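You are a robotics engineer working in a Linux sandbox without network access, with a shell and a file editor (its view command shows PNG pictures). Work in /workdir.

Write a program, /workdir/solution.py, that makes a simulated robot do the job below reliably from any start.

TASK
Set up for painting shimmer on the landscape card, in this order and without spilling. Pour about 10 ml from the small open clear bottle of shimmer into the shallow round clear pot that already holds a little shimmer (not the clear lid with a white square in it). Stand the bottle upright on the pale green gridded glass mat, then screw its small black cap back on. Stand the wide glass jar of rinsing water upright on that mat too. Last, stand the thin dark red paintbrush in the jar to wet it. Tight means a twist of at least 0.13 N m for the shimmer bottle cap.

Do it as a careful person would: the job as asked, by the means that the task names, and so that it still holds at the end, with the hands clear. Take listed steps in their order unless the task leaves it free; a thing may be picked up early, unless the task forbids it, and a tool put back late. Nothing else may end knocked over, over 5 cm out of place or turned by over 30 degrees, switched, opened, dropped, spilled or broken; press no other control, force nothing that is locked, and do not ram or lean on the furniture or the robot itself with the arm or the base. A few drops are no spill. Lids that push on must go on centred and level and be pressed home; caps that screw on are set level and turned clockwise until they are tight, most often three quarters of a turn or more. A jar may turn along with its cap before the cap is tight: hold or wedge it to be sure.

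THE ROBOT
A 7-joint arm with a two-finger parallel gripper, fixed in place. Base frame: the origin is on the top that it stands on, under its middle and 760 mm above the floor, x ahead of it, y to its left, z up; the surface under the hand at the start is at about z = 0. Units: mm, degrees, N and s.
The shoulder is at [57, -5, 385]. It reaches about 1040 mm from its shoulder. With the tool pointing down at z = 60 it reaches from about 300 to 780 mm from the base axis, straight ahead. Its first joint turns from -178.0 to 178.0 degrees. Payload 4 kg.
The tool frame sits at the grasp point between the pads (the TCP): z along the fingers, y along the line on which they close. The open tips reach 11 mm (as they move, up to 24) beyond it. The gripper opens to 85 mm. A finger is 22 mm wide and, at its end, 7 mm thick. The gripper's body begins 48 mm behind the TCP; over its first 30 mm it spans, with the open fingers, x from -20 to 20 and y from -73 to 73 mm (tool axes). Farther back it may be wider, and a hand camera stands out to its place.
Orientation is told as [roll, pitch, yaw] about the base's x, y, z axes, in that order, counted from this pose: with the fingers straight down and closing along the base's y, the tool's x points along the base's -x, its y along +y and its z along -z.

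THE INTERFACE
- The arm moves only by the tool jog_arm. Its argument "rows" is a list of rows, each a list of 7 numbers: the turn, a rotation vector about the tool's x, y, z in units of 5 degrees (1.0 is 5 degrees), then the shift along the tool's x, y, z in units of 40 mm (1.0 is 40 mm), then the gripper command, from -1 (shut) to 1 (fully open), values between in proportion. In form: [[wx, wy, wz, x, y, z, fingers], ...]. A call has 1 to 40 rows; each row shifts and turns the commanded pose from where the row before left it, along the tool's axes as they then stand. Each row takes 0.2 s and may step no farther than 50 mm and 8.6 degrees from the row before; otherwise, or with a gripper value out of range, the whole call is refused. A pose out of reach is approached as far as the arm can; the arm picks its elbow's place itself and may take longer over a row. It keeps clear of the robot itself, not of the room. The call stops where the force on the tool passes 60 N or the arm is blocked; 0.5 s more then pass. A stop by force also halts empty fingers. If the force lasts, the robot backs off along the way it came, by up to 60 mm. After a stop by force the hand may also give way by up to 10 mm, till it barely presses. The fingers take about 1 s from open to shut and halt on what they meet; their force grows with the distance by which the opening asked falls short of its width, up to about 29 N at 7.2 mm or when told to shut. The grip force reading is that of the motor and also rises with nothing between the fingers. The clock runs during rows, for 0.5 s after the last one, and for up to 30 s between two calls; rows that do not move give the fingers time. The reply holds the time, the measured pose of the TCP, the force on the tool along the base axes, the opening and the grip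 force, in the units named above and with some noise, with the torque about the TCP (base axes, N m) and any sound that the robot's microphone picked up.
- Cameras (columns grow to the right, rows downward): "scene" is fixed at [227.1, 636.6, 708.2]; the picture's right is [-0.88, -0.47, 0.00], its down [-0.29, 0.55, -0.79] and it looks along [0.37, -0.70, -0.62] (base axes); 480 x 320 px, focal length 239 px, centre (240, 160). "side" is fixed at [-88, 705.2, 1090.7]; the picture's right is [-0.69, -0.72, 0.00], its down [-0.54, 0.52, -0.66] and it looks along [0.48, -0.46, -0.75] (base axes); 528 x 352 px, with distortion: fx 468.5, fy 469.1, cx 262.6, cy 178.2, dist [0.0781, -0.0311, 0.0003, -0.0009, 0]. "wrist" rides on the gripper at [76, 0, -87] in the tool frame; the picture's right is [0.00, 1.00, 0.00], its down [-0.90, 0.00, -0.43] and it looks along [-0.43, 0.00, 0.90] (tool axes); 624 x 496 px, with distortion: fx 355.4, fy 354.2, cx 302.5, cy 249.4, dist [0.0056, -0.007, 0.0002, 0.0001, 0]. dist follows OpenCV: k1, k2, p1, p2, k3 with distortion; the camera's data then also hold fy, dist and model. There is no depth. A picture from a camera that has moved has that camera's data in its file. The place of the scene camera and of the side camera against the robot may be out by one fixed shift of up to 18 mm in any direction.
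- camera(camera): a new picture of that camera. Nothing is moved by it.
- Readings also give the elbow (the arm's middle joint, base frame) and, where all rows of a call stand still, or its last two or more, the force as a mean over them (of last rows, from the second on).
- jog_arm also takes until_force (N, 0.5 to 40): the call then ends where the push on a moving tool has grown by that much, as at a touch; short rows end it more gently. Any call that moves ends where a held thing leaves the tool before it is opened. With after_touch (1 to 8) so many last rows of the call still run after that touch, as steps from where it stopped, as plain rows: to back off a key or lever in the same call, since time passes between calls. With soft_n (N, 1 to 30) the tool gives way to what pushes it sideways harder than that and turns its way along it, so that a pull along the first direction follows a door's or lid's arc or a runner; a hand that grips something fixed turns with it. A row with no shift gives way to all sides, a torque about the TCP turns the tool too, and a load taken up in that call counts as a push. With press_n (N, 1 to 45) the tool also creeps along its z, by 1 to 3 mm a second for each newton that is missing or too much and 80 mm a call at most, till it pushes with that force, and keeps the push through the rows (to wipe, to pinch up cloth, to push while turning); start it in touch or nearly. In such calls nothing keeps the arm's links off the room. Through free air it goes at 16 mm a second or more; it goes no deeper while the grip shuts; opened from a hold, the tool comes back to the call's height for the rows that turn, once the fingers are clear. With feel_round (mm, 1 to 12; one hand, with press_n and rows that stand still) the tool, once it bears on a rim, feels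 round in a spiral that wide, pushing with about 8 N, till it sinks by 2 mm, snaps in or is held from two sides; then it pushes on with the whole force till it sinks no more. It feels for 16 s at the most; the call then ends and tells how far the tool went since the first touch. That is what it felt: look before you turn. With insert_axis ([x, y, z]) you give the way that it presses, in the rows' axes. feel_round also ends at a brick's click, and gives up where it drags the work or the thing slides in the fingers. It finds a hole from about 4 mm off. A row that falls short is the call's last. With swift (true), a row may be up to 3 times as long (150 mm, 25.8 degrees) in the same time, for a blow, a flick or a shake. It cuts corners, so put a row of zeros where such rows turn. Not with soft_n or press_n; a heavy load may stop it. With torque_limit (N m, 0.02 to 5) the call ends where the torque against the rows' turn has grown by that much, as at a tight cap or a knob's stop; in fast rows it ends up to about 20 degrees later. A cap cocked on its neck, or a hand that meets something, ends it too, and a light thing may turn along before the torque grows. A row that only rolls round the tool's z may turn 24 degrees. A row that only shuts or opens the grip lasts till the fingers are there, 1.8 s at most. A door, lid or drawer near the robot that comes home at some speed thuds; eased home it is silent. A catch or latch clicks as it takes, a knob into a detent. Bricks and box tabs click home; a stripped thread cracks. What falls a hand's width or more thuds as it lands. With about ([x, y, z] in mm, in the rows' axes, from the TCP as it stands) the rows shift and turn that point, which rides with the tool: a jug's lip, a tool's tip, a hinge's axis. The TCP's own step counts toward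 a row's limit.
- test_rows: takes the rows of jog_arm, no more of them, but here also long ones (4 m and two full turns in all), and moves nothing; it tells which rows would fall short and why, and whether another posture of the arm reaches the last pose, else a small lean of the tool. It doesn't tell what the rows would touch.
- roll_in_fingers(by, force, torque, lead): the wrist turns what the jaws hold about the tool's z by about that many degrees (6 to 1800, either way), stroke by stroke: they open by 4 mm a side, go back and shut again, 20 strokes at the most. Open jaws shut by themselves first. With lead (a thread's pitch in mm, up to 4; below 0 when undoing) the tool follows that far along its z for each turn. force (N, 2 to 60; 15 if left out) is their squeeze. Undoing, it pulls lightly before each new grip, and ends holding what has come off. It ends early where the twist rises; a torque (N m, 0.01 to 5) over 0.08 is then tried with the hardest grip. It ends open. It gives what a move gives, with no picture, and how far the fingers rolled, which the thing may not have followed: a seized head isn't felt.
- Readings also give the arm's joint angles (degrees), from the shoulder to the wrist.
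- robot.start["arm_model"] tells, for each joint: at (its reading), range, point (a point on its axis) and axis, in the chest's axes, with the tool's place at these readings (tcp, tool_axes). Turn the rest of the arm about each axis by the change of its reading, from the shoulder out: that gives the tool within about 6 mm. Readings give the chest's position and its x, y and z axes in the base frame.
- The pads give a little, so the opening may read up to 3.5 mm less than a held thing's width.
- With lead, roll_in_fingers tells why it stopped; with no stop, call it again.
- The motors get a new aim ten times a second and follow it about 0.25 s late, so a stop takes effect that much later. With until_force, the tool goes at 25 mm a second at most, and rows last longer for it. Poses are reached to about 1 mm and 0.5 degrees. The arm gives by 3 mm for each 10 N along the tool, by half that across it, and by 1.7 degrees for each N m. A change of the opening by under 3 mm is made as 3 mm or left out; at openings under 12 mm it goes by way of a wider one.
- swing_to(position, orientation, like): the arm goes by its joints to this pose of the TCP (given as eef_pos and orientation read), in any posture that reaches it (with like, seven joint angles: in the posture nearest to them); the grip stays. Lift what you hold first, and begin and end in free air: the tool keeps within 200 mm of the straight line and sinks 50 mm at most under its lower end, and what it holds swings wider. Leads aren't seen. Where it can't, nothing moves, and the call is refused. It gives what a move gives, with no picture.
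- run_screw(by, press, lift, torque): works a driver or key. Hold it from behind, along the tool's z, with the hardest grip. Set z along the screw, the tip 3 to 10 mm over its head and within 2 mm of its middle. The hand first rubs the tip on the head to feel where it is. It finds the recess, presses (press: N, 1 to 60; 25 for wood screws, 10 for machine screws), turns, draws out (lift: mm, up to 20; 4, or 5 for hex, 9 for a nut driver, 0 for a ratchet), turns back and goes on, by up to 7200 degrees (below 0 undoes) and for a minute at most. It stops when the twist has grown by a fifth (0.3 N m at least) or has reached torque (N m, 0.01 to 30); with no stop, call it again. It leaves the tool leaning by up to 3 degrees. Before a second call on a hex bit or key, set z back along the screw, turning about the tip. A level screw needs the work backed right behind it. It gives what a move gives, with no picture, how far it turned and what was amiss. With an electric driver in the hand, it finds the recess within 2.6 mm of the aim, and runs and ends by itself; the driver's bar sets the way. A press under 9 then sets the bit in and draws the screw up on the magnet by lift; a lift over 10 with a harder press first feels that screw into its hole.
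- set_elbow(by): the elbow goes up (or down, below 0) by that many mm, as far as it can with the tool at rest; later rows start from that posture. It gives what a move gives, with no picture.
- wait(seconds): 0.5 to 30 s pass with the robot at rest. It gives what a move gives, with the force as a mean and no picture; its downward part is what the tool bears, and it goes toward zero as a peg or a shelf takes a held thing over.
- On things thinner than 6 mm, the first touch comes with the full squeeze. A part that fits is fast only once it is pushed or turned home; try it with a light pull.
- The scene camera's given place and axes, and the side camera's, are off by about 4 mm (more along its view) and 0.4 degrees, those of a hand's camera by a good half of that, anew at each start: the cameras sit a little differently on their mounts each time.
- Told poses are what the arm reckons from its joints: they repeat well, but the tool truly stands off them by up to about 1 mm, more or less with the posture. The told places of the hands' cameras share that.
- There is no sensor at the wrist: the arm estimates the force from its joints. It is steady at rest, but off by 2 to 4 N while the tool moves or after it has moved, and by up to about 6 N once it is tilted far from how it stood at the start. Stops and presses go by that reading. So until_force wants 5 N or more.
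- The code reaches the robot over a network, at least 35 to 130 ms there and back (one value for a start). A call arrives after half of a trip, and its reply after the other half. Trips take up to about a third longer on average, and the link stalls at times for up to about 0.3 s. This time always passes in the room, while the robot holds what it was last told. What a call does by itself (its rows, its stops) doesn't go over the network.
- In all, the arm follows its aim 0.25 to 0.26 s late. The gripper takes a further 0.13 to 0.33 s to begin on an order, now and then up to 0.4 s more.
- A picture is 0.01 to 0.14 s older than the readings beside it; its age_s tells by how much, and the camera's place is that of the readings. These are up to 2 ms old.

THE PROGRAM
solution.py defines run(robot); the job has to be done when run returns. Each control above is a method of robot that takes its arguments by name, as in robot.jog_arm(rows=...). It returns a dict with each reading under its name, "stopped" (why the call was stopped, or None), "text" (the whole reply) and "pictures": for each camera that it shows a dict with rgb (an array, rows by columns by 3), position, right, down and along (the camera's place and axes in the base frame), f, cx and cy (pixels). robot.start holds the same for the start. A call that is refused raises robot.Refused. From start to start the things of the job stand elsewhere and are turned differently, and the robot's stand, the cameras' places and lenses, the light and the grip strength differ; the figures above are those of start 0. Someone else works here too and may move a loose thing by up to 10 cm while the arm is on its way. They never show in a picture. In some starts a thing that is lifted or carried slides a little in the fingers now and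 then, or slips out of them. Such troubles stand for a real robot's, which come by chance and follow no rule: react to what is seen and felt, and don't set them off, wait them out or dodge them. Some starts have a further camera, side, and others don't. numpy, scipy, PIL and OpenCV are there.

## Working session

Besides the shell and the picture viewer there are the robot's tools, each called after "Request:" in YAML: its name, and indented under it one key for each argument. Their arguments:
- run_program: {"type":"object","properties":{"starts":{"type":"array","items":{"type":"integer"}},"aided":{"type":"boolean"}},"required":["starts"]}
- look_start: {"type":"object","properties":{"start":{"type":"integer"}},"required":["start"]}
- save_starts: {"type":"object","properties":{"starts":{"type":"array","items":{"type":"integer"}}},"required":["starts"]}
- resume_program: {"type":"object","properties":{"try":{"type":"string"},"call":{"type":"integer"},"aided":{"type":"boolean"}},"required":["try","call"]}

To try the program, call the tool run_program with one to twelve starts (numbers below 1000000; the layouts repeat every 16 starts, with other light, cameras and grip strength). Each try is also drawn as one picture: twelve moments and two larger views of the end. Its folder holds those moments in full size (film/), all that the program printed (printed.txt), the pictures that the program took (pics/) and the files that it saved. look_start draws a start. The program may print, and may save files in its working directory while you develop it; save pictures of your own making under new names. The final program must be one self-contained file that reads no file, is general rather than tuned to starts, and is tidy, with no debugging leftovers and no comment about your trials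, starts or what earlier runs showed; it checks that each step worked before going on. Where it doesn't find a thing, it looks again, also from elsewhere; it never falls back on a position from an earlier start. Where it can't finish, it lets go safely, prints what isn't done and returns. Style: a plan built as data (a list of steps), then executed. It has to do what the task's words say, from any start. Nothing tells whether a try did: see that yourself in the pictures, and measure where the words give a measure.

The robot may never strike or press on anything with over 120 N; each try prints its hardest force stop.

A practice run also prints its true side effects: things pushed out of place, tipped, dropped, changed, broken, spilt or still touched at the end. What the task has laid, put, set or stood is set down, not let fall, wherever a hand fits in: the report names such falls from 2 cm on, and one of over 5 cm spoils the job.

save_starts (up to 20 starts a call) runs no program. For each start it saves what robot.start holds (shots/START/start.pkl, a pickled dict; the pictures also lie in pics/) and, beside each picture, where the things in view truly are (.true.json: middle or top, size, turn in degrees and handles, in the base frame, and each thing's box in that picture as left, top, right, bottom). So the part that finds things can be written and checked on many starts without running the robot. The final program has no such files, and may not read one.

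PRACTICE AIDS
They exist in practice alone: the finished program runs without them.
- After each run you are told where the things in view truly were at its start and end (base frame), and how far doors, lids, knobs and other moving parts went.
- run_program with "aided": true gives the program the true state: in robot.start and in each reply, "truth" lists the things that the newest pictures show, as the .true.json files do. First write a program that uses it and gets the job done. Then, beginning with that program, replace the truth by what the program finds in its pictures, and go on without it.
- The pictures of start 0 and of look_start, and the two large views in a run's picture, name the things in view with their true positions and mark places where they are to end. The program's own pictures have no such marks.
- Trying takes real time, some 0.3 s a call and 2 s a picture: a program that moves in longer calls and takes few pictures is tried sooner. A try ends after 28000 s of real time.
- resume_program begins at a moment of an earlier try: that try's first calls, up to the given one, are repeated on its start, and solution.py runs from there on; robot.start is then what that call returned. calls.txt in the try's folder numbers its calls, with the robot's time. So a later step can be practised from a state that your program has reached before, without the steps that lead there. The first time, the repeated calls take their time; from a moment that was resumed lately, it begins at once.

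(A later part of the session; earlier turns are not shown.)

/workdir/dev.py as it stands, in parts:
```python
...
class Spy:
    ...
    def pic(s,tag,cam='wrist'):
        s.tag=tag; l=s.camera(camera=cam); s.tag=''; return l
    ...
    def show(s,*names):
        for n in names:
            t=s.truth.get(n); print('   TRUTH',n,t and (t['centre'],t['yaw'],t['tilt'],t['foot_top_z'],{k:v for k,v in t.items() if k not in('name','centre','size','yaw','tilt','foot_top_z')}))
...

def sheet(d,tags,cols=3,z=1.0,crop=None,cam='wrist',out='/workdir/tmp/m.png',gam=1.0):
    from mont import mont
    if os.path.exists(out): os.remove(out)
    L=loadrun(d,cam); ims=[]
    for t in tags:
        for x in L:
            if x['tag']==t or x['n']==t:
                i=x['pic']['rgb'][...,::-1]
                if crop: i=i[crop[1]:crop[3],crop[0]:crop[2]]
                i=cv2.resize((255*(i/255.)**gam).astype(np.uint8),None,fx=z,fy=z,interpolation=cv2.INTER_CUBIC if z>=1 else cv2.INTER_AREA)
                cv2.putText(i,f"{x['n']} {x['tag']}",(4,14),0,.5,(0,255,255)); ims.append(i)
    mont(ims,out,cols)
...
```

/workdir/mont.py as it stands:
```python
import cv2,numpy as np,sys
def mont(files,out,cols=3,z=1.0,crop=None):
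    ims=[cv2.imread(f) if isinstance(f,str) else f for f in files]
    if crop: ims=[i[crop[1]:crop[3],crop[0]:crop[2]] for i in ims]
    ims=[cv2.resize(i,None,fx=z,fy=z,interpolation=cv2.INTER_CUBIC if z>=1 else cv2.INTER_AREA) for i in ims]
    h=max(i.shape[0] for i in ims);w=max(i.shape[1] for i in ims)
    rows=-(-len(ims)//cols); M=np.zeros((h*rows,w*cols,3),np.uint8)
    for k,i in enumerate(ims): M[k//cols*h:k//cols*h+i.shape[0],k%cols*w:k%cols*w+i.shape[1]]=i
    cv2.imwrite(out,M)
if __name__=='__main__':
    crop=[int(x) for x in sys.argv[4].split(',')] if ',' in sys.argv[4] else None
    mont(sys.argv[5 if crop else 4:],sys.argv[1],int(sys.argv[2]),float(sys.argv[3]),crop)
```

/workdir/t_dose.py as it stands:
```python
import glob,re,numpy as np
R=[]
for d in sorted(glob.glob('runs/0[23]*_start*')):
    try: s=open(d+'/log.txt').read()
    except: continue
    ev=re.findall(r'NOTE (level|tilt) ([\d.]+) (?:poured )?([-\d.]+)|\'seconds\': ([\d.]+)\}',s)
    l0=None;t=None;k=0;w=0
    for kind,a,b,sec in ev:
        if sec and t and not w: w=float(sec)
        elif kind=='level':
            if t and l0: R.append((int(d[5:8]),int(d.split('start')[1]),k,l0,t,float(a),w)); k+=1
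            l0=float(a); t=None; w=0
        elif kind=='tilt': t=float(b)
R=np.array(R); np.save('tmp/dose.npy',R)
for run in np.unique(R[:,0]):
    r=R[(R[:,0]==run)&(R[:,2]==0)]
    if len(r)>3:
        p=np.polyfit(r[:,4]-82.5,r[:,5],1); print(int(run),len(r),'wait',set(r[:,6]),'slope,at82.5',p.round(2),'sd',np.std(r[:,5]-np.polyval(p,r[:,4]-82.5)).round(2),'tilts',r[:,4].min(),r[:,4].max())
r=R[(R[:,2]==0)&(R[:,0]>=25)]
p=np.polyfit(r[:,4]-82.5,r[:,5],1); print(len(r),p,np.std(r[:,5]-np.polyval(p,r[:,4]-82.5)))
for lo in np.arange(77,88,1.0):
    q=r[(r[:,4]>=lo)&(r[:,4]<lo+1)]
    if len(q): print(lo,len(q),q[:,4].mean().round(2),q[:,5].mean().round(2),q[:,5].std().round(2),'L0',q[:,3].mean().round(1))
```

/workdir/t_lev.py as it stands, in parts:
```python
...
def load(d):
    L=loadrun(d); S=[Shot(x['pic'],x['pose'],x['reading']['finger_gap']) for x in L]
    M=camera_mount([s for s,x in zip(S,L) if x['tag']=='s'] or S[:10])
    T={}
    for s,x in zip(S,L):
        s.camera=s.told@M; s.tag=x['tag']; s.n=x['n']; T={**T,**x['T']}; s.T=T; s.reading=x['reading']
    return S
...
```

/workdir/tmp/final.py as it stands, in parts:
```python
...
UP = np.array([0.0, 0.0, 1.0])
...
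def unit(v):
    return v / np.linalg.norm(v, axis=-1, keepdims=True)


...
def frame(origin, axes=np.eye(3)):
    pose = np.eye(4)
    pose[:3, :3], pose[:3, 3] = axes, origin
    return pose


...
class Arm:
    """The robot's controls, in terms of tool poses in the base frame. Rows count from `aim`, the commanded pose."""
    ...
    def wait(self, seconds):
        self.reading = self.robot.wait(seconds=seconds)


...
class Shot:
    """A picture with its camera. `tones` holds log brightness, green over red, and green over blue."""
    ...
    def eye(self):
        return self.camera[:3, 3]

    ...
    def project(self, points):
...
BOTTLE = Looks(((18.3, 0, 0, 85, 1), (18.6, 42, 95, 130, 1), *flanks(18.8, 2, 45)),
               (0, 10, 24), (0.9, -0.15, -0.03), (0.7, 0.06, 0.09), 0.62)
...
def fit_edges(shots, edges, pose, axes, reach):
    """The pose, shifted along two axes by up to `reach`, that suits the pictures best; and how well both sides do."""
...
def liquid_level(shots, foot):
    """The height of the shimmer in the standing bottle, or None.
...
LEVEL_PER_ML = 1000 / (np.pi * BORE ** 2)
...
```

View /workdir/runs/043_start200170/film.png

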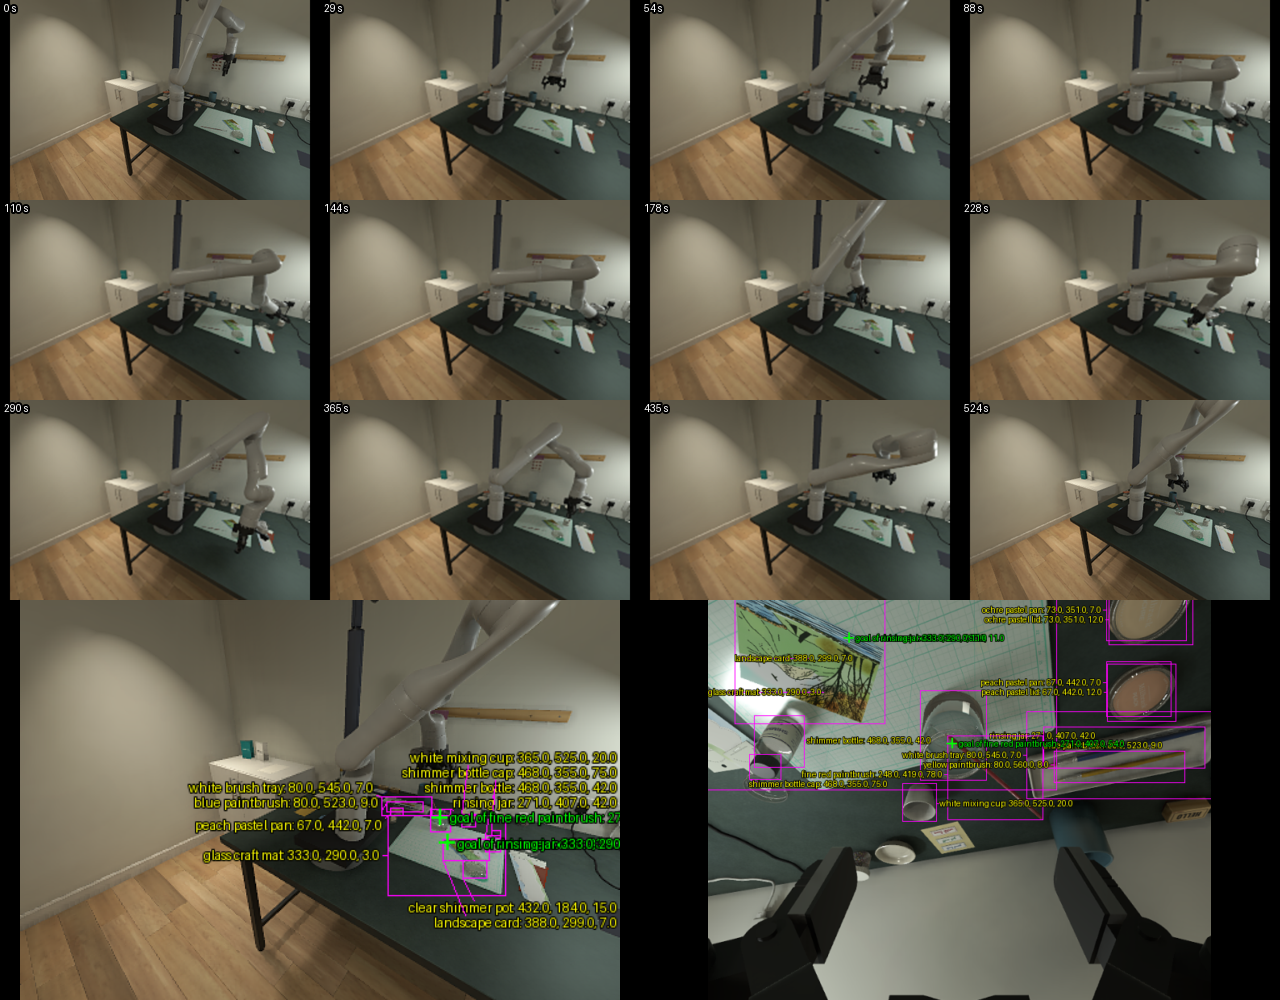

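```bash
cd /workdir && cat > t_final_dose.py <<'EOF'
"level in the bottle before and after, from the pictures of unlogged runs; args: run, then start:x0,y0,x1,y1"
from dev import *
import json
from mont import mont
def pics(d):
    for f in sorted(glob.glob(d+'/pics/*_wrist.png'),key=lambda f:int(os.path.basename(f).split('_')[0])):
        p=json.load(open(f[:-3]+'json')); p['rgb']=cv2.imread(f)[...,::-1].copy(); yield int(os.path.basename(f).split('_')[0]),Shot(p)
def read(d,foot):
    out=[]
    for n,s in pics(d):
        v=foot+19*UP-s.eye; dist=np.linalg.norm(v); sl=np.degrees(np.arccos(-v[2]/dist))
        if dist<345 and 33<sl<45 and unit(v)@s.camera[:3,2]>0.95:
            pose,m=fit_edges([s],BOTTLE.edges,frame(foot),np.eye(3)[:2],5)
            if m>0.6:
                L=liquid_level([s],pose[:3,3])
                if L: out.append((n,L,s,pose[:3,3]))
    return out
def crop(s,foot,txt):
    c=s.project((foot+34*UP)[None])[0]; v=s.project((foot+60*UP)[None])[0]-c
    k=np.linalg.norm(s.eye-foot)/250*2.2
    M=cv2.getRotationMatrix2D(tuple(map(float,c)),np.degrees(np.arctan2(v[0],-v[1])),k); M[:,2]+=np.array([80,120])-c
    i=cv2.warpAffine(s.rgb[...,::-1],M,(160,240),flags=cv2.INTER_CUBIC); i=(255*(i/255.)**.75).astype(np.uint8)
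    cv2.putText(i,txt,(2,12),0,.42,(0,255,255)); return i
ims=[]
for a in sys.argv[2:]:
    st,xy=a.split(':'); x0,y0,x1,y1=map(float,xy.split(',')); d=f'runs/{sys.argv[1]}_start{st}'
    A,B=read(d,np.array([x0,y0,0.])),read(d,np.array([x1,y1,5.]))
    print(st,[(n,round(L,1)) for n,L,*_ in A],[(n,round(L,1)) for n,L,*_ in B],end=' ')
    if A and B:
        print('ml',round((np.median([x[1] for x in A[:2]])-np.median([x[1] for x in B[:4]]))/LEVEL_PER_ML,1),end='')
        ims+=[crop(*A[0][2:],f'{st} {A[0][1]:.1f}'),crop(*B[0][2:],f'after {B[0][1]:.1f}')]
    print()
mont(ims,'/workdir/tmp/m.png',8)
EOF
python t_final_dose.py 043 200000:727,102,390,256 200017:549,626,354,515 200034:594,583,299,348 200051:489,568,420,470 200068:578,170,422,432 200085:619,683,264,485 200102:501,650,186,434 200119:298,684,432,262 200136:520,579,236,367 200153:342,511,433,178 200170:678,511,468,355 200187:475,560,232,393 | sed 's/np.float64//g'
```

```text
200000 [(41, (44.7)), (45, (45.3))] [(94, (36.0)), (100, (35.6)), (175, (32.6)), (180, (35.0))] ml 9.0
200017 [(41, (37.1)), (45, (37.2))] [(92, (27.4)), (95, (27.4)), (164, (27.7)), (168, (27.6))] ml 8.9
200034 [(44, (45.1)), (48, (46.9))] [(94, (35.4)), (100, (35.6)), (174, (30.3)), (179, (30.1))] ml 12.2
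200051 [(44, (44.4)), (48, (45.1))] [(91, (33.5)), (95, (34.3)), (164, (32.2)), (167, (31.1)), (203, (24.0))] ml 11.1
200068 [(44, (35.7)), (51, (35.5))] [(96, (26.0)), (102, (25.9)), (172, (25.8)), (175, (25.7))] ml 9.1
200085 [(43, (44.6)), (47, (43.3))] [(96, (34.9)), (102, (34.6)), (175, (34.0)), (179, (33.0))] ml 9.0
200102 [(44, (37.3)), (48, (37.3))] [(92, (28.6)), (95, (28.7)), (109, (28.9)), (113, (28.8)), (150, (20.9)), (153, (20.7)), (228, (20.5)), (233, (20.8))] ml 8.0
200119 [(41, (36.3)), (48, (36.1))] [(93, (23.4)), (97, (23.0)), (171, (23.2)), (174, (23.2)), (210, (23.4))] ml 12.1
200136 [(41, (41.4)), (45, (41.1))] [(94, (30.7)), (100, (30.8)), (175, (30.6)), (181, (30.7))] ml 9.8
200153 [(44, (40.9)), (48, (40.6))] [(99, (31.2)), (105, (30.8)), (174, (30.8)), (180, (31.3))] ml 9.1
200170 [(44, (40.1)), (48, (39.5)), (85, (40.2)), (88, (40.3))] [(168, (30.6)), (174, (30.3)), (244, (30.8)), (247, (30.3))] ml 8.7
200187 [(41, (39.1)), (45, (39.4))] [(89, (29.7)), (92, (29.2)), (170, (31.2)), (173, (30.6))] ml 8.5
```

```bash
cd /workdir && awk '{printf "%s:%s:%s  ", $1,$2,$4} NR%8==0{print ""}' runs/043_start200102/calls.txt | sed -n 5,21p; cat > tmp/t_v.py <<'EOF'
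import sys; sys.argv=sys.argv[:1]+['043']; sys.path.insert(0,'/workdir')
src=open('/workdir/t_final_dose.py').read().split('ims=[]')[0]; exec(src)
d='/workdir/runs/043_start200102'
R=read(d,np.array([501,650,0.]))+read(d,np.array([186,434,5.]))
ims=[cv2.resize(crop(s,f,f'{n} {L:.1f}'),None,fx=1.5,fy=1.5,interpolation=cv2.INTER_CUBIC) for n,L,s,f in R]
mont(ims,'/workdir/tmp/m.png',5)
for n,L,s,f in R: print(n,round(L,1),f.round(1))
print([n for n,s in pics(d)])
EOF
python tmp/t_v.py
```

```text
33:43.9:jog_arm  34:44.0:camera  35:54.8:test_rows  36:58.8:jog_arm  37:58.9:camera  38:59.1:test_rows  39:63.2:jog_arm  40:63.3:camera  
41:64.2:test_rows  42:67.9:jog_arm  43:68.0:camera  44:85.4:jog_arm  45:99.3:swing_to  46:99.4:test_rows  47:101.8:jog_arm  48:102.0:camera  
49:103.2:jog_arm  50:104.3:jog_arm  51:106.1:jog_arm  52:107.8:jog_arm  53:107.9:camera  54:108.7:test_rows  55:111.6:jog_arm  56:120.2:jog_arm  
57:121.1:jog_arm  58:121.9:jog_arm  59:122.0:camera  60:122.2:camera  61:126.2:jog_arm  62:126.3:camera  63:128.5:jog_arm  64:133.8:jog_arm  
65:144.4:wait  66:149.8:jog_arm  67:150.2:test_rows  68:151.0:jog_arm  69:154.2:jog_arm  70:157.4:jog_arm  71:158.9:jog_arm  72:160.7:jog_arm  
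73:161.9:jog_arm  74:162.1:test_rows  75:165.5:jog_arm  76:165.7:camera  77:165.8:test_rows  78:169.9:jog_arm  79:170.0:camera  80:178.9:jog_arm  
81:184.5:swing_to  82:184.6:test_rows  83:187.6:jog_arm  84:187.7:camera  85:189.4:wait  86:190.9:jog_arm  87:192.8:jog_arm  88:193.6:jog_arm  
89:193.7:test_rows  90:197.0:jog_arm  91:197.1:camera  92:197.3:test_rows  93:199.7:jog_arm  94:199.8:camera  95:208.5:jog_arm  96:212.2:swing_to  
97:212.3:test_rows  98:215.2:jog_arm  99:215.3:camera  100:216.9:jog_arm  101:218.0:jog_arm  102:219.6:jog_arm  103:221.7:jog_arm  104:221.9:camera  
105:222.3:test_rows  106:223.9:jog_arm  107:226.5:jog_arm  108:227.4:jog_arm  109:227.5:camera  110:227.7:camera  111:231.8:jog_arm  112:232.0:camera  
113:234.6:jog_arm  114:238.1:jog_arm  115:248.7:wait  116:254.3:jog_arm  117:254.7:test_rows  118:255.6:jog_arm  119:258.2:jog_arm  120:261.3:jog_arm  
121:262.7:jog_arm  122:264.5:jog_arm  123:266.0:jog_arm  124:266.1:test_rows  125:269.7:jog_arm  126:269.9:camera  127:270.1:test_rows  128:272.5:jog_arm  
129:272.7:camera  130:272.9:test_rows  131:278.5:jog_arm  132:278.7:camera  133:284.8:jog_arm  134:292.6:swing_to  135:292.7:test_rows  136:295.5:jog_arm  
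137:295.6:camera  138:297.5:jog_arm  139:298.6:jog_arm  140:300.3:jog_arm  141:302.2:jog_arm  142:302.6:test_rows  143:304.0:jog_arm  144:312.6:jog_arm  
145:313.4:jog_arm  146:314.3:jog_arm  147:314.4:camera  148:316.1:jog_arm  149:318.9:jog_arm  150:319.1:camera  151:321.3:jog_arm  152:325.1:jog_arm  
153:327.2:jog_arm  154:327.4:camera  155:328.6:jog_arm  156:329.4:jog_arm  157:330.6:jog_arm  158:336.0:jog_arm  159:336.1:camera  160:337.0:jog_arm  
161:338.9:jog_arm  162:345.8:jog_arm  163:351.7:jog_arm  164:353.6:jog_arm  165:354.8:jog_arm  166:355.6:jog_arm  167:362.9:jog_arm  168:363.0:camera  
44 37.3 [501. 651.   0.]
48 37.3 [499.5 651.    0. ]
92 28.6 [187.5 434.8   5. ]
95 28.7 [186.5 433.8   5. ]
109 28.9 [188. 435.   5.]
113 28.8 [186.2 433.8   5. ]
150 20.9 [187.8 434.2   5. ]
153 20.7 [186.8 433.8   5. ]
228 20.5 [188.  435.8   5. ]
233 20.8 [184.8 435.2   5. ]
[0, 3, 9, 12, 16, 20, 26, 29, 33, 36, 40, 44, 48, 51, 58, 64, 71, 72, 74, 92, 95, 101, 109, 113, 119, 124, 130, 131, 133, 150, 153, 156, 162, 173, 177, 181, 187, 197, 211, 214, 216, 228, 233, 237, 240, 246, 262, 265, 270, 274, 287, 298, 301]
```

View /workdir/tmp/m.png

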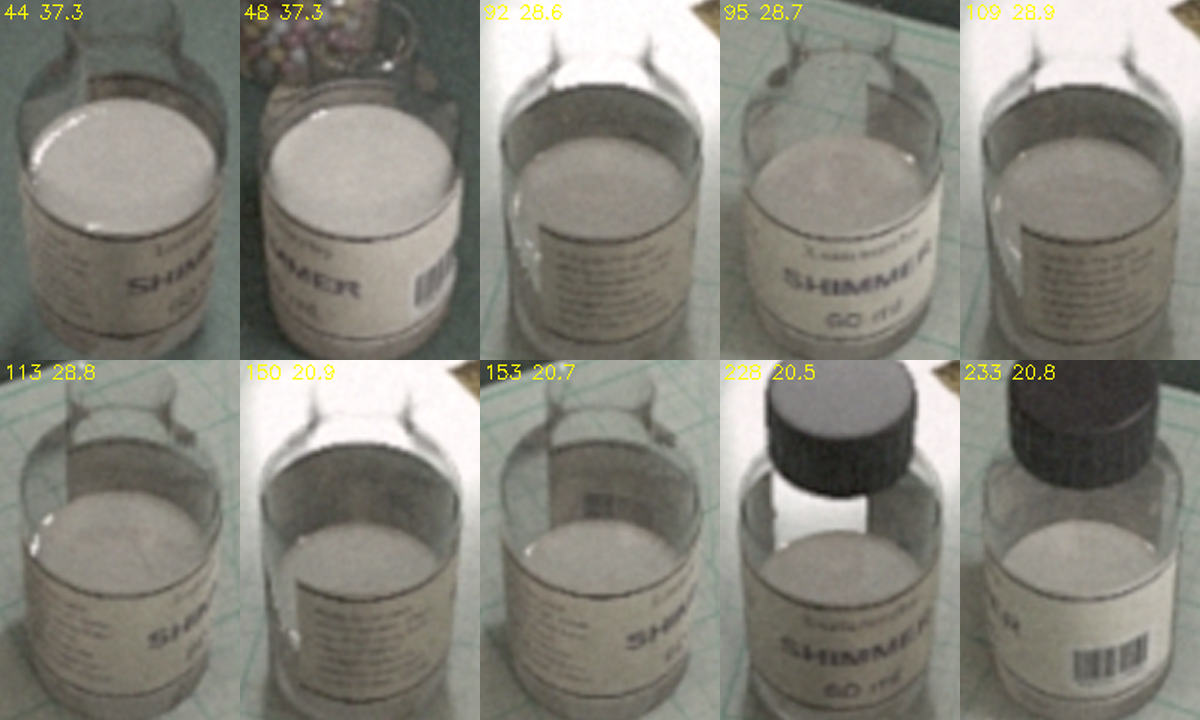

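```bash
cd /workdir && sed -i "s#runs/0\[23\]\*_start\*#runs/0[234]*_start*#" t_dose.py && python t_dose.py && python - <<'EOF'
import numpy as np
np.set_printoptions(suppress=True,linewidth=200)
R=np.load('/workdir/tmp/dose.npy')
tab=lambda t: np.interp(t,[68.2,79.5,82.7,86.8,91.2,98.5],[52,33.3,28.6,22.5,16,8])
r=R[R[:,0]>=25]
res=r[:,5]-tab(r[:,4])
for x,e in sorted(zip(r.tolist(),res),key=lambda a:a[1]):
    if abs(e)>1.3 or x[2]>0: print(np.round(x,1),round(e,1))
print(len(r),res.mean(),res.std())
EOF
```

```text
25 11 wait {np.float64(20.0)} slope,at82.5 [-1.34 29.44] sd 1.5 tilts 78.9 85.4
29 11 wait {np.float64(10.0)} slope,at82.5 [-1.57 29.28] sd 0.61 tilts 78.8 85.4
30 12 wait {np.float64(10.0)} slope,at82.5 [-1.5  28.72] sd 0.99 tilts 79.5 86.3
32 6 wait {np.float64(10.0)} slope,at82.5 [-0.97 29.12] sd 0.7 tilts 78.8 82.9
34 12 wait {np.float64(10.0)} slope,at82.5 [-1.36 28.81] sd 0.95 tilts 79.3 85.2
54 [-1.42088283 28.99306766] 1.1183673445912519
78.0 3 78.83 33.87 1.22 L0 45.7
79.0 9 79.47 33.58 1.11 L0 44.7
80.0 5 80.56 31.9 0.43 L0 42.7
81.0 1 81.7 28.58 0.0 L0 41.0
82.0 9 82.79 28.66 1.04 L0 38.9
83.0 9 83.49 27.3 0.88 L0 38.0
84.0 5 84.44 25.34 1.21 L0 36.2
85.0 9 85.31 25.77 1.21 L0 34.6
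86.0 4 86.38 23.19 1.04 L0 34.0
[ 32.  112.    0.   45.5  78.8  32.2  10. ] -2.3
[25.   7.   1.  28.8 86.7 20.9 20. ] -1.8
[    34.  160011.       0.      41.      81.7     28.6     10. ] -1.5
[25.  10.   0.  38.9 82.9 26.8 20. ] -1.5
[30.  11.   0.  35.7 84.9 24.  10. ] -1.3
[30.   7.   0.  34.5 86.1 22.2 10. ] -1.3
[25.   2.   0.  38.3 83.3 26.4 20. ] -1.3
[ 32.  117.    0.   44.2  79.6  31.8  10. ] -1.3
[ 32.  124.    1.   30.1  83.   28.7  10. ] 0.6
[29.   0.   1.  25.1 86.  24.3 10. ] 0.6
[25.  12.   1.  26.  85.8 24.9 20. ] 0.9
[25.   0.   1.  26.  86.2 24.6 20. ] 1.2
[25.   3.   0.  39.1 82.7 29.9 20. ] 1.3
[25.  14.   0.  38.6 82.9 29.6 20. ] 1.3
[  34.  4803.     0.    37.2   83.8   28.3   10. ] 1.4
[30.  15.   0.  45.  79.5 34.7 10. ] 1.4
[   34.  48008.      1.     26.     85.8    25.5    10. ] 1.5
[30.   0.   0.  34.1 86.3 24.8 10. ] 1.6
[  34.  4803.     1.    28.3   84.8   27.2   10. ] 1.7
[29.   9.   2.  25.2 86.7 24.5 10. ] 1.8
[29.   9.   1.  25.6 86.3 25.2 10. ] 1.9
[   34.  80010.      1.     28.7    85.3    26.8    10. ] 2.1
[25.   7.   0.  34.6 85.4 28.8 20. ] 4.2
64 0.2672396416502541 1.1725756015664182
```

```bash
cd /workdir && python - <<'EOF'
import cv2,numpy as np,json
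from mont import mont
d='runs/043_start200102/pics/'
ims=[]
for n in (64,72,74,124,131,133):
    i=cv2.imread(f'{d}{n:03d}_wrist.png'); j=json.load(open(f'{d}{n:03d}_wrist.json'))
    print(n,j['position'],j['along'],j['right'])
    i=cv2.resize(i[120:440,170:440],None,fx=1.55,fy=1.55,interpolation=cv2.INTER_CUBIC); i=(255*(i/255.)**.75).astype(np.uint8)
    cv2.putText(i,str(n),(4,14),0,.5,(0,255,255)); ims.append(i)
mont(ims,'tmp/m.png',3)
EOF
```

```text
64 [495.9, 641.5, 143.0] [0.1325, 0.3069, -0.9425] [0.9146, -0.4042, -0.003]
72 [199.2, 308.9, 173.9] [-0.2598, 0.2174, -0.9409] [0.6381, 0.7699, 0.0017]
74 [102.8, 389.6, 134.2] [0.3875, -0.327, -0.862] [0.6373, 0.7705, -0.0058]
124 [219.9, 430.0, 143.4] [-0.4905, 0.0561, -0.8696] [0.1125, 0.9937, 0.0007]
131 [240.7, 350.9, 170.3] [-0.4829, 0.0875, -0.8713] [0.1713, 0.9852, 0.0039]
133 [113.2, 373.6, 148.8] [0.3443, -0.059, -0.937] [0.1744, 0.9847, 0.002]
```

View /workdir/tmp/m.png

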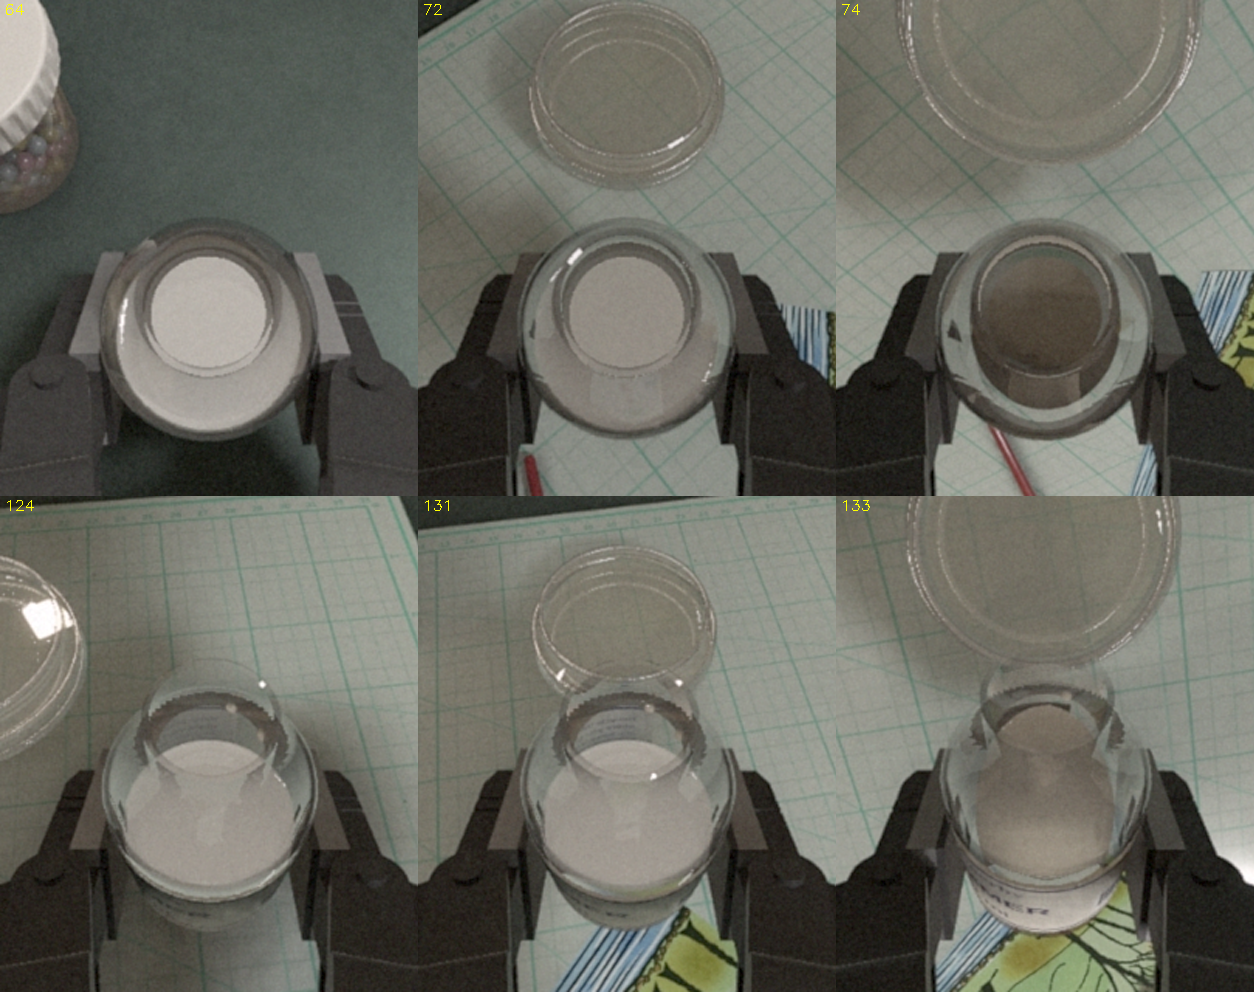

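```bash
cd /workdir && cat > t_dose2.py <<'EOF'
import glob,re,numpy as np,pickle
from dev import *
np.set_printoptions(suppress=True,linewidth=200)
tab=lambda t: np.interp(t,[68.2,79.5,82.7,86.8,91.2,98.5],[52,33.3,28.6,22.5,16,8])
R=[]
for d in sorted(glob.glob('runs/0[234]*_start*')):
    if int(d[5:8])<25: continue
    try: L=open(d+'/log.txt').read().split('\n')
    except: continue
    l0=t=None;k=0;held=[];lean=None;q=None
    for i,l in enumerate(L):
        if 'HELD shimmer bottle' in l:
            m=re.search(r'\[(.*)\] (\S+) (\S+)',l); held.append([*map(float,m.group(1).split()),float(m.group(2)),float(m.group(3))])
        if 'camera wrist pour:pour' in l:
            held=[]; lean=float(re.findall(r'\[([^]]*)\]',L[i-1])[1].split(',')[1])
        m=re.search(r'NOTE tilt ([\d.]+) ([\d.]+)',l)
        if m: t=float(m.group(2)); h=list(held); line=L[i-1]
        m=re.search(r'NOTE level ([\d.]+)',l)
        if m:
            if t and l0 and h:
                R.append((float(m.group(1))-tab(t),d[5:],k,round(l0,1),t,lean,h[0],h[-1],re.search(r' q (\[[^]]*\])',line).group(1))); k+=1
            l0=float(m.group(1)); t=None
for r in sorted(R): print(round(r[0],1),*r[1:])
EOF
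python t_dose2.py | cut -c1-170; python - <<'EOF'
import pickle,glob
x=pickle.load(open(sorted(glob.glob('/workdir/runs/041_start11010/061_wrist.pkl'))[0],'rb'))
print([t for t in x['truth'] if 'bottle' in t['name'] or 'pot' in t['name']])
EOF
```

```text
-2.3 032_start112 0 45.5 78.8 54.9 [-0.4, 0.8, -0.5, 0.0, 0.0] [-1.1, -0.6, -1.1, 50.0, 50.0] [62, 66, 47, 98, 148, -47, -99]
-1.8 025_start7 1 28.8 86.7 None [-6.4, 0.1, -6.1, 2.0, 0.0] [-0.3, -0.5, -0.0, 0.0, 0.0] [-8, 95, -83, 70, 60, 82, -88]
-1.5 034_start160011 0 41.0 81.7 44.9 [0.6, 0.7, 0.6, 0.0, 0.0] [-0.4, 0.3, -0.0, 50.0, 50.0] [63, 77, -55, 106, 89, 90, 5]
-1.5 025_start10 0 38.9 82.9 None [0.5, -2.5, 0.7, 1.0, 0.0] [0.5, -2.5, 0.7, 1.0, 0.0] [-22, 87, -73, 100, -119, -65, 79]
-1.3 030_start11 0 35.7 84.9 55.0 [0.5, -0.3, 0.8, 0.0, 0.0] [0.6, -0.3, 0.2, 50.0, 50.0] [93, 55, 1, 109, 53, 36, 27]
-1.3 030_start7 0 34.5 86.1 45.1 [0.5, 0.1, 0.5, 0.0, 0.0] [0.3, 0.4, 0.2, 50.0, 50.0] [-7, 96, -79, 62, -131, -84, 101]
-1.3 025_start2 0 38.3 83.3 None [-1.0, 0.3, -0.0, 0.0, 0.0] [-1.0, 0.3, -0.0, 0.0, 0.0] [93, 78, 59, 76, 138, -78, -123]
-1.3 032_start117 0 44.2 79.6 55.1 [-0.4, -1.0, -0.5, 0.0, 0.0] [-1.8, -0.1, -0.7, 50.0, 50.0] [47, 77, -60, 88, -115, -84, 158]
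-1.3 029_start13 0 36.4 84.1 45.0 [-0.2, 0.3, -0.2, 0.0, 0.0] [0.9, -0.2, 0.5, 50.0, 50.0] [-7, 87, -63, 66, -145, -74, 108]
-1.3 034_start64009 0 37.1 83.9 54.8 [0.3, -0.2, 0.5, 0.0, 0.0] [0.5, 0.3, 0.7, 50.0, 50.0] [-5, 80, -58, 72, -138, -78, 125]
-1.2 034_start2401 0 45.3 79.3 55.1 [-0.4, 0.2, -0.5, 0.0, 0.0] [-0.4, 0.6, -0.4, 50.0, 50.0] [27, 91, -78, 46, -117, -95, 127]
-1.1 025_start11 0 35.8 84.7 None [0.2, 0.0, 0.5, 0.0, 0.0] [0.2, 0.0, 0.5, 0.0, 0.0] [62, 70, -46, 98, 67, 75, -3]
-1.1 030_start1 0 44.9 79.5 55.0 [-0.7, -0.0, -1.0, 0.0, 0.0] [-1.0, -0.3, -1.1, 50.0, 50.0] [20, 95, -88, 54, 68, 88, -85]
-0.9 030_start10 0 38.9 83.3 55.0 [0.8, -2.5, 1.2, 0.0, 0.0] [-1.3, -1.3, 1.0, 50.0, 50.0] [-26, 86, -72, 109, -109, -49, 45]
-0.8 030_start9 0 34.3 86.3 55.0 [-0.1, -0.0, -0.1, 0.0, 0.0] [0.7, -0.2, 0.2, 50.0, 50.0] [-5, 83, -62, 69, -135, -83, 124]
-0.8 034_start3202 0 36.7 84.3 54.9 [-0.5, -0.6, -0.7, 0.0, 0.0] [-0.9, -0.4, -1.1, 50.0, 50.0] [94, 78, 60, 76, 138, -79, -123]
-0.7 034_start1600 0 35.2 85.1 55.0 [-0.2, 0.2, -0.3, 0.0, 0.0] [0.4, 0.2, -0.4, 50.0, 50.0] [65, 70, 50, 93, 151, -53, -104]
-0.6 030_start3 0 39.1 82.9 54.9 [-0.6, 0.1, -0.9, 0.0, 0.0] [-0.2, 0.1, -0.8, 50.0, 50.0] [27, 85, -50, 38, -152, -82, 115]
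-0.3 032_start123 0 39.4 82.5 45.0 [-0.2, -0.5, -0.2, 0.0, 0.0] [1.2, -0.4, -0.2, 51.0, 50.0] [63, 77, -54, 105, 89, 90, 4]
-0.3 032_start120 0 38.3 82.9 54.8 [-0.5, -1.4, -0.8, 0.0, 0.0] [1.0, 0.3, -0.5, 50.0, 50.0] [51, 76, -55, 84, 60, 84, -18]
-0.2 030_start14 0 38.2 83.4 45.0 [-0.2, -0.3, -0.2, 0.0, 0.0] [0.6, 0.4, -0.0, 50.0, 50.0] [4, 90, -69, 61, -141, -61, 84]
-0.1 034_start32007 0 42.2 80.9 45.1 [0.6, -0.1, 0.6, 0.0, 0.0] [0.4, 0.3, 1.1, 50.0, 50.0] [3, 90, -70, 55, -131, -95, 127]
-0.1 029_start3 0 39.1 82.9 54.9 [-0.7, 0.3, -0.9, 0.0, 0.0] [0.2, 0.1, -0.7, 50.0, 50.0] [45, 82, -30, 37, -129, -88, -142]
-0.0 041_start11010 0 43.0 80.4 54.9 [-1.1, 0.4, -1.5, 0.0, 0.0] [-1.2, -0.3, -1.2, 50.0, 50.0] [93, 75, 56, 80, 138, -73, -122]
0.0 030_start2 0 38.4 83.5 54.9 [0.2, 0.7, 0.2, 0.0, 0.0] [-3.4, 0.2, 1.4, 50.0, 50.0] [94, 78, 59, 77, 138, -78, -122]
0.1 030_start6 0 38.2 83.3 54.7 [0.9, 0.3, 1.3, 0.0, 0.0] [1.2, 0.7, 1.5, 50.0, 50.0] [70, 61, -35, 116, 80, 59, 4]
0.2 032_start116 0 41.9 80.5 54.7 [0.6, -0.0, 0.8, 0.0, 0.0] [0.2, -0.1, 0.5, 50.0, 50.0] [37, 88, -69, 46, -127, -92, 129]
0.2 025_start5 0 45.8 78.9 None [-0.8, -0.2, -0.5, 0.0, 0.0] [-0.8, -0.2, -0.5, 0.0, 0.0] [52, 71, -48, 88, -125, -74, 165]
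0.2 029_start1 0 45.0 79.4 55.2 [-0.1, 0.4, -0.2, 0.0, 0.0] [-0.5, 0.5, 0.4, 50.0, 50.0] [14, 97, -91, 65, -105, -76, 61]
0.3 034_start16006 0 43.6 80.3 44.9 [-0.2, 0.2, -0.2, 0.0, 0.0] [0.2, -0.2, -0.2, 50.0, 50.0] [61, 78, -58, 114, 90, 92, -2]
0.4 029_start0 0 34.1 85.3 55.1 [-0.1, -0.3, -0.1, 0.0, 0.0] [-0.1, 0.2, 0.2, 50.0, 50.0] [66, 71, 50, 92, 151, -54, -105]
0.5 029_start5 0 45.7 78.8 55.1 [-0.3, 0.1, -0.5, 0.0, 0.0] [-1.4, -0.6, -0.6, 50.0, 50.0] [51, 72, -51, 88, -122, -76, 163]
0.5 025_start6 0 38.6 83.1 None [0.2, 0.3, -0.1, 0.0, 0.0] [0.2, 0.3, -0.1, 0.0, 0.0] [62, 82, -58, 126, 110, 97, 10]
0.5 029_start7 0 34.5 85.4 55.0 [0.6, -0.5, 0.9, 0.0, 0.0] [0.2, 0.5, -0.0, 50.0, 50.0] [1, 90, -72, 62, 55, 91, -58]
0.5 034_start8005 0 42.7 79.8 45.0 [0.4, -0.8, 0.4, 0.0, 0.0] [0.7, -0.6, -0.1, 50.0, 50.0] [56, 79, -56, 86, 74, 92, 0]
0.5 029_start8 0 42.9 80.7 55.0 [-0.1, -0.3, -0.1, 0.0, 0.0] [-0.5, -0.7, 0.5, 50.0, 50.0] [50, 74, -52, 86, -122, -80, 163]
0.6 034_start6404 0 37.5 83.8 55.0 [-0.4, 0.3, -0.5, 0.0, 0.0] [-0.4, 0.1, 0.3, 50.0, 50.0] [31, 88, -68, 52, -134, -80, 104]
0.6 032_start124 1 30.1 83.0 55.0 [-0.2, -0.2, -0.3, 0.0, 0.0] [-0.7, -0.4, -0.4, 50.0, 50.0] [24, 96, -88, 45, -115, -90, 101]
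0.6 029_start0 1 25.1 86.0 54.8 [-0.0, 0.2, -0.0, 0.0, 0.0] [0.8, 0.5, 0.3, 50.0, 50.0] [77, 77, 63, 103, 130, -42, -64]
0.7 029_start2 0 38.3 82.9 55.0 [0.1, 0.8, 0.1, 0.0, 0.0] [-1.2, -0.6, -0.8, 50.0, 50.0] [94, 78, 60, 76, 136, -78, -122]
0.8 041_start15012 0 33.2 86.8 55.1 [-0.1, 0.5, -0.2, 0.0, 0.0] [-0.5, 0.5, -0.5, 50.0, 50.0] [30, 95, -84, 49, -122, -88, 102]
0.9 029_start9 0 34.3 85.3 55.1 [-0.1, -0.4, -0.1, 0.0, 0.0] [-0.0, -0.5, -0.4, 50.0, 50.0] [-5, 83, -60, 69, -136, -82, 124]
0.9 025_start12 1 26.0 85.8 None [-0.7, -0.0, 0.2, 0.0, 0.0] [-1.1, 0.4, -0.8, 0.0, 0.0] [26, 97, -89, 39, -116, -93, 105]
1.0 030_start12 0 34.2 85.8 54.8 [0.9, 0.3, 1.3, 0.0, 0.0] [0.9, -0.0, 1.3, 50.0, 50.0] [27, 88, -60, 40, -145, -84, 112]
1.0 025_start12 0 34.8 85.1 None [-0.7, -0.0, 0.2, 0.0, 0.0] [-0.7, -0.0, 0.2, 0.0, 0.0] [49, 80, -26, 42, -132, -86, -145]
1.1 025_start4 0 45.2 79.4 None [-0.6, 0.0, -0.5, 0.0, 0.0] [-0.6, 0.0, -0.5, 0.0, 0.0] [36, 88, -68, 47, -126, -91, 129]
1.1 029_start15 0 45.0 79.4 44.9 [0.1, -1.7, 0.1, 0.0, 0.0] [0.5, -0.3, 1.1, 50.0, 50.0] [3, 97, -86, 48, 64, 103, -55]
1.1 025_start0 0 34.1 85.2 None [-0.7, -0.3, -0.1, 0.0, 0.0] [-0.7, -0.3, -0.1, 0.0, 0.0] [75, 87, 76, 92, 124, -71, -85]
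1.1 034_start80010 0 36.5 84.2 54.9 [-1.0, -0.8, -1.4, 0.0, 0.0] [-0.9, -0.3, -1.0, 50.0, 50.0] [-22, 88, -74, 99, -120, -66, 79]
1.2 032_start124 0 39.2 82.5 55.0 [-0.1, -0.1, -0.1, 0.0, 0.0] [0.8, 0.4, 0.1, 50.0, 50.0] [27, 86, -60, 45, -142, -80, 109]
1.2 025_start0 1 26.0 86.2 None [-0.7, -0.3, -0.1, 0.0, 0.0] [0.9, 0.0, 0.0, 0.0, 0.0] [-15, 81, -62, 89, -137, -60, 96]
1.2 034_start48008 0 35.1 85.2 54.8 [-0.3, -0.2, -0.4, 0.0, 0.0] [-0.1, -0.1, 0.1, 50.0, 50.0] [52, 77, -54, 82, 58, 87, -16]
1.2 029_start4 0 45.2 79.3 55.0 [-0.5, -0.0, -0.7, 0.0, 0.0] [-0.3, 0.0, -0.5, 50.0, 50.0] [37, 88, -68, 47, -126, -91, 129]
1.3 025_start3 0 39.1 82.7 None [-1.0, 0.2, -0.7, 0.0, 0.0] [-1.0, 0.2, -0.7, 0.0, 0.0] [68, 87, 67, 38, 137, -87, -110]
1.3 025_start14 0 38.5 82.9 None [0.0, -0.2, -1.0, 1.0, 0.0] [0.0, -0.2, -1.0, 1.0, 0.0] [22, 92, -75, 36, -121, -99, 133]
1.4 034_start4803 0 37.2 83.8 55.0 [-0.0, 0.5, -0.0, 0.0, 0.0] [0.2, -0.1, 0.3, 50.0, 50.0] [68, 86, 61, 39, 143, -85, -111]
1.4 030_start15 0 45.0 79.5 62.8 [0.0, -2.1, 0.0, 0.0, 0.0] [0.4, 0.2, -0.8, 50.0, 50.0] [3, 71, -45, 77, -145, -56, 99]
1.5 034_start48008 1 26.1 85.8 55.0 [0.3, -0.1, 0.4, 0.0, 0.0] [0.0, -0.3, -0.1, 50.0, 50.0] [60, 69, -40, 89, 62, 76, 5]
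1.6 030_start0 0 34.1 86.3 54.8 [-0.4, -0.1, -0.5, 0.0, 0.0] [0.5, -0.4, -0.9, 50.0, 50.0] [66, 71, 50, 92, 152, -54, -106]
1.7 034_start4803 1 28.3 84.8 54.9 [0.0, -0.2, 0.0, 0.0, 0.0] [-0.1, -0.4, 0.4, 50.0, 50.0] [69, 91, 80, 38, 126, -92, -108]
1.8 029_start9 2 25.2 86.7 55.1 [0.5, 0.4, 0.7, 0.0, 0.0] [1.4, -0.3, 1.1, 50.0, 50.0] [-14, 84, -65, 77, -136, -68, 99]
1.9 029_start9 1 25.6 86.3 54.9 [0.4, 0.1, 0.5, 0.0, 0.0] [0.4, -0.1, 0.4, 50.0, 50.0] [-14, 84, -65, 77, -136, -68, 98]
2.1 034_start80010 1 28.7 85.3 45.0 [0.4, -1.0, 0.4, 0.0, 0.0] [1.1, -0.5, -0.5, 50.0, 50.0] [4, 60, -4, 106, 126, -44, 159]
4.2 025_start7 0 34.6 85.4 None [-6.4, 0.1, -6.1, 2.0, 0.0] [-6.4, 0.1, -6.1, 2.0, 0.0] [1, 90, -73, 62, 55, 91, -58]
[{'name': 'shimmer bottle', 'centre': [301.0, 390.0, 60.0], 'size': [37.0, 37.0, 74.0], 'yaw': 123.0, 'tilt': 50, 'foot_top_z': [18.0, 102.0]}, {'name': 'clear shimmer pot', 'centre': [299.0, 437.0, 15.0], 'size': [66.0, 66.0, 19.0], 'yaw': 49.0, 'tilt': 0, 'foot_top_z': [5.0, 24.0]}]
```

```bash
cd /workdir && cat > solution.py <<'EOF'
import sys
sys.path.insert(0,'/workdir')
from dev import *
def run(robot):
    r=Spy(robot,False); a=Arm(r)
    z=a.pose[:3,2]; print('lean',np.degrees(np.arctan2(np.hypot(z[0],z[1]),-z[2])).round(2),a.pose[:3,3],a.gap,a.joints)
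    for w in (0,1,2,3,5):
        if w: a.wait(w)
        r.pic('x'); r.show('shimmer bottle')
EOF
```

```text
(no output)
```

Request:
resume_program:
  try: "runs/043_start200102"
  call: 114
  aided: true

```text
start 200102: the program ran to its end; ended at 252 s after 9 calls; force stops 0; side effects: shimmer bottle tipped; shimmer bottle is still touched; picture: runs/044_start200102/film.png
truly, at the start (base frame, mm): shimmer bottle middle [501.0, 650.0, 37.0], turned -39.0 degrees; clear shimmer pot middle [125.0, 370.0, 15.0], turned 118.0 degrees; glass craft mat middle [233.0, 340.0, 3.0], turned 0.0 degrees; rinsing jar middle [151.0, 718.0, 37.0], turned 82.0 degrees; fine red paintbrush middle [277.0, 243.0, 7.0], turned -22.0 degrees; cloud stencil pack middle [474.0, 322.0, 4.0], turned 9.0 degrees; red rubber stamp strip middle [494.0, 327.0, 2.0], turned -9.0 degrees; landscape card middle [288.0, 348.0, 7.0], turned -46.0 degrees; clear pot lid middle [483.0, 485.0, 5.0], turned -134.0 degrees; small glaze swatch middle [486.0, 484.0, 3.0], turned 28.0 degrees; navy card middle [670.0, 240.0, 0.0], turned 86.0 degrees; shimmer bottle cap middle [350.0, 80.0, 7.0], turned 0.0 degrees; white mixing cup middle [265.0, 575.0, 20.0], turned 0.0 degrees
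truly, at the end (base frame, mm): shimmer bottle middle [169.0, 362.0, 51.0], turned 79.0 degrees; clear shimmer pot middle [125.0, 370.0, 15.0], turned 118.0 degrees; glass craft mat middle [233.0, 340.0, 3.0], turned 0.0 degrees; rinsing jar middle [151.0, 718.0, 37.0], turned 82.0 degrees; fine red paintbrush middle [277.0, 243.0, 7.0], turned -22.0 degrees; landscape card middle [288.0, 348.0, 7.0], turned -46.0 degrees; ochre pastel lid middle [-27.0, 401.0, 12.0], turned 86.0 degrees; ochre pastel pan middle [-27.0, 401.0, 7.0], turned 86.0 degrees; white mixing cup middle [265.0, 575.0, 20.0], turned 0.0 degrees; peach pastel lid middle [-33.0, 492.0, 12.0], turned 103.0 degrees; peach pastel pan middle [-33.0, 492.0, 7.0], turned 103.0 degrees; empty cellophane sleeve middle [-99.0, 292.0, 1.0], its own corners [[-124.0, 219.0, 0.0], [-42.0, 239.0, 1.0], [-74.0, 365.0, 2.0], [-156.0, 345.0, 2.0]], 100% lying open; blue paintbrush middle [-20.0, 573.0, 9.0], turned 0.0 degrees; cloud stencil pack middle [474.0, 322.0, 4.0], turned 9.0 degrees; white brush tray middle [-20.0, 595.0, 7.0], turned 0.0 degrees; yellow paintbrush middle [-20.0, 610.0, 8.0], turned 0.0 degrees
lean 29.3 [177.  361.   56.3] 35.7 [ 80.8  55.9 -19.4 116.5  72.7  47.1   8.2]
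   TRUTH shimmer bottle ([169.0, 362.0, 50.0], 79.0, 89, [24.0, 77.0], {})
   TRUTH shimmer bottle ([169.0, 362.0, 51.0], 79.0, 89, [24.0, 78.0], {})
   TRUTH shimmer bottle ([169.0, 362.0, 51.0], 79.0, 89, [24.0, 78.0], {})
   TRUTH shimmer bottle ([169.0, 362.0, 51.0], 79.0, 89, [24.0, 78.0], {})
   TRUTH shimmer bottle ([169.0, 362.0, 51.0], 79.0, 89, [24.0, 78.0], {})
```

```bash
cd /workdir && cat > solution.py <<'EOF'
import sys
sys.path.insert(0,'/workdir')
from dev import *
def run(robot):
    r=Spy(robot,False); a=Arm(r)
    z=a.pose[:3,2]; print('lean',np.degrees(np.arctan2(np.hypot(z[0],z[1]),-z[2])).round(2),a.pose[:3,3],a.gap,a.reading['grip_force'],a.reading['wrist_force'])
    r.pic('x'); r.show('shimmer bottle')
EOF
```

```text
(no output)
```

Request:
resume_program:
  try: "runs/043_start200102"
  call: 113
  aided: true

```text
start 200102: the program ran to its end; ended at 235 s after 1 calls; force stops 0; side effects: shimmer bottle tipped; shimmer bottle is still touched; picture: runs/045_start200102/film.png
truly, at the start (base frame, mm): shimmer bottle middle [501.0, 650.0, 37.0], turned -39.0 degrees; clear shimmer pot middle [125.0, 370.0, 15.0], turned 118.0 degrees; glass craft mat middle [233.0, 340.0, 3.0], turned 0.0 degrees; rinsing jar middle [151.0, 718.0, 37.0], turned 82.0 degrees; fine red paintbrush middle [277.0, 243.0, 7.0], turned -22.0 degrees; cloud stencil pack middle [474.0, 322.0, 4.0], turned 9.0 degrees; red rubber stamp strip middle [494.0, 327.0, 2.0], turned -9.0 degrees; landscape card middle [288.0, 348.0, 7.0], turned -46.0 degrees; clear pot lid middle [483.0, 485.0, 5.0], turned -134.0 degrees; small glaze swatch middle [486.0, 484.0, 3.0], turned 28.0 degrees; navy card middle [670.0, 240.0, 0.0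], turned 86.0 degrees; shimmer bottle cap middle [350.0, 80.0, 7.0], turned 0.0 degrees; white mixing cup middle [265.0, 575.0, 20.0], turned 0.0 degrees
truly, at the end (base frame, mm): shimmer bottle middle [169.0, 363.0, 50.0], turned 71.0 degrees; clear shimmer pot middle [125.0, 370.0, 15.0], turned 118.0 degrees; glass craft mat middle [233.0, 340.0, 3.0], turned 0.0 degrees; rinsing jar middle [151.0, 718.0, 37.0], turned 82.0 degrees; fine red paintbrush middle [277.0, 243.0, 7.0], turned -22.0 degrees; landscape card middle [288.0, 348.0, 7.0], turned -46.0 degrees; ochre pastel lid middle [-27.0, 401.0, 12.0], turned 86.0 degrees; ochre pastel pan middle [-27.0, 401.0, 7.0], turned 86.0 degrees; white mixing cup middle [265.0, 575.0, 20.0], turned 0.0 degrees; peach pastel lid middle [-33.0, 492.0, 12.0], turned 103.0 degrees; peach pastel pan middle [-33.0, 492.0, 7.0], turned 103.0 degrees; empty cellophane sleeve middle [-99.0, 292.0, 1.0], its own corners [[-124.0, 219.0, 0.0], [-42.0, 239.0, 1.0], [-74.0, 365.0, 2.0], [-156.0, 345.0, 2.0]], 100% lying open; blue paintbrush middle [-20.0, 573.0, 9.0], turned 0.0 degrees; cloud stencil pack middle [474.0, 322.0, 4.0], turned 9.0 degrees; white brush tray middle [-20.0, 595.0, 7.0], turned 0.0 degrees; red rubber stamp strip middle [494.0, 327.0, 2.0], turned -9.0 degrees
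lean 21.5 [178.  361.6  55.2] 35.7 25.0 [-0.1, -1.4, -0.9]
   TRUTH shimmer bottle ([169.0, 363.0, 50.0], 71.0, 81, [19.0, 82.0], {})
```

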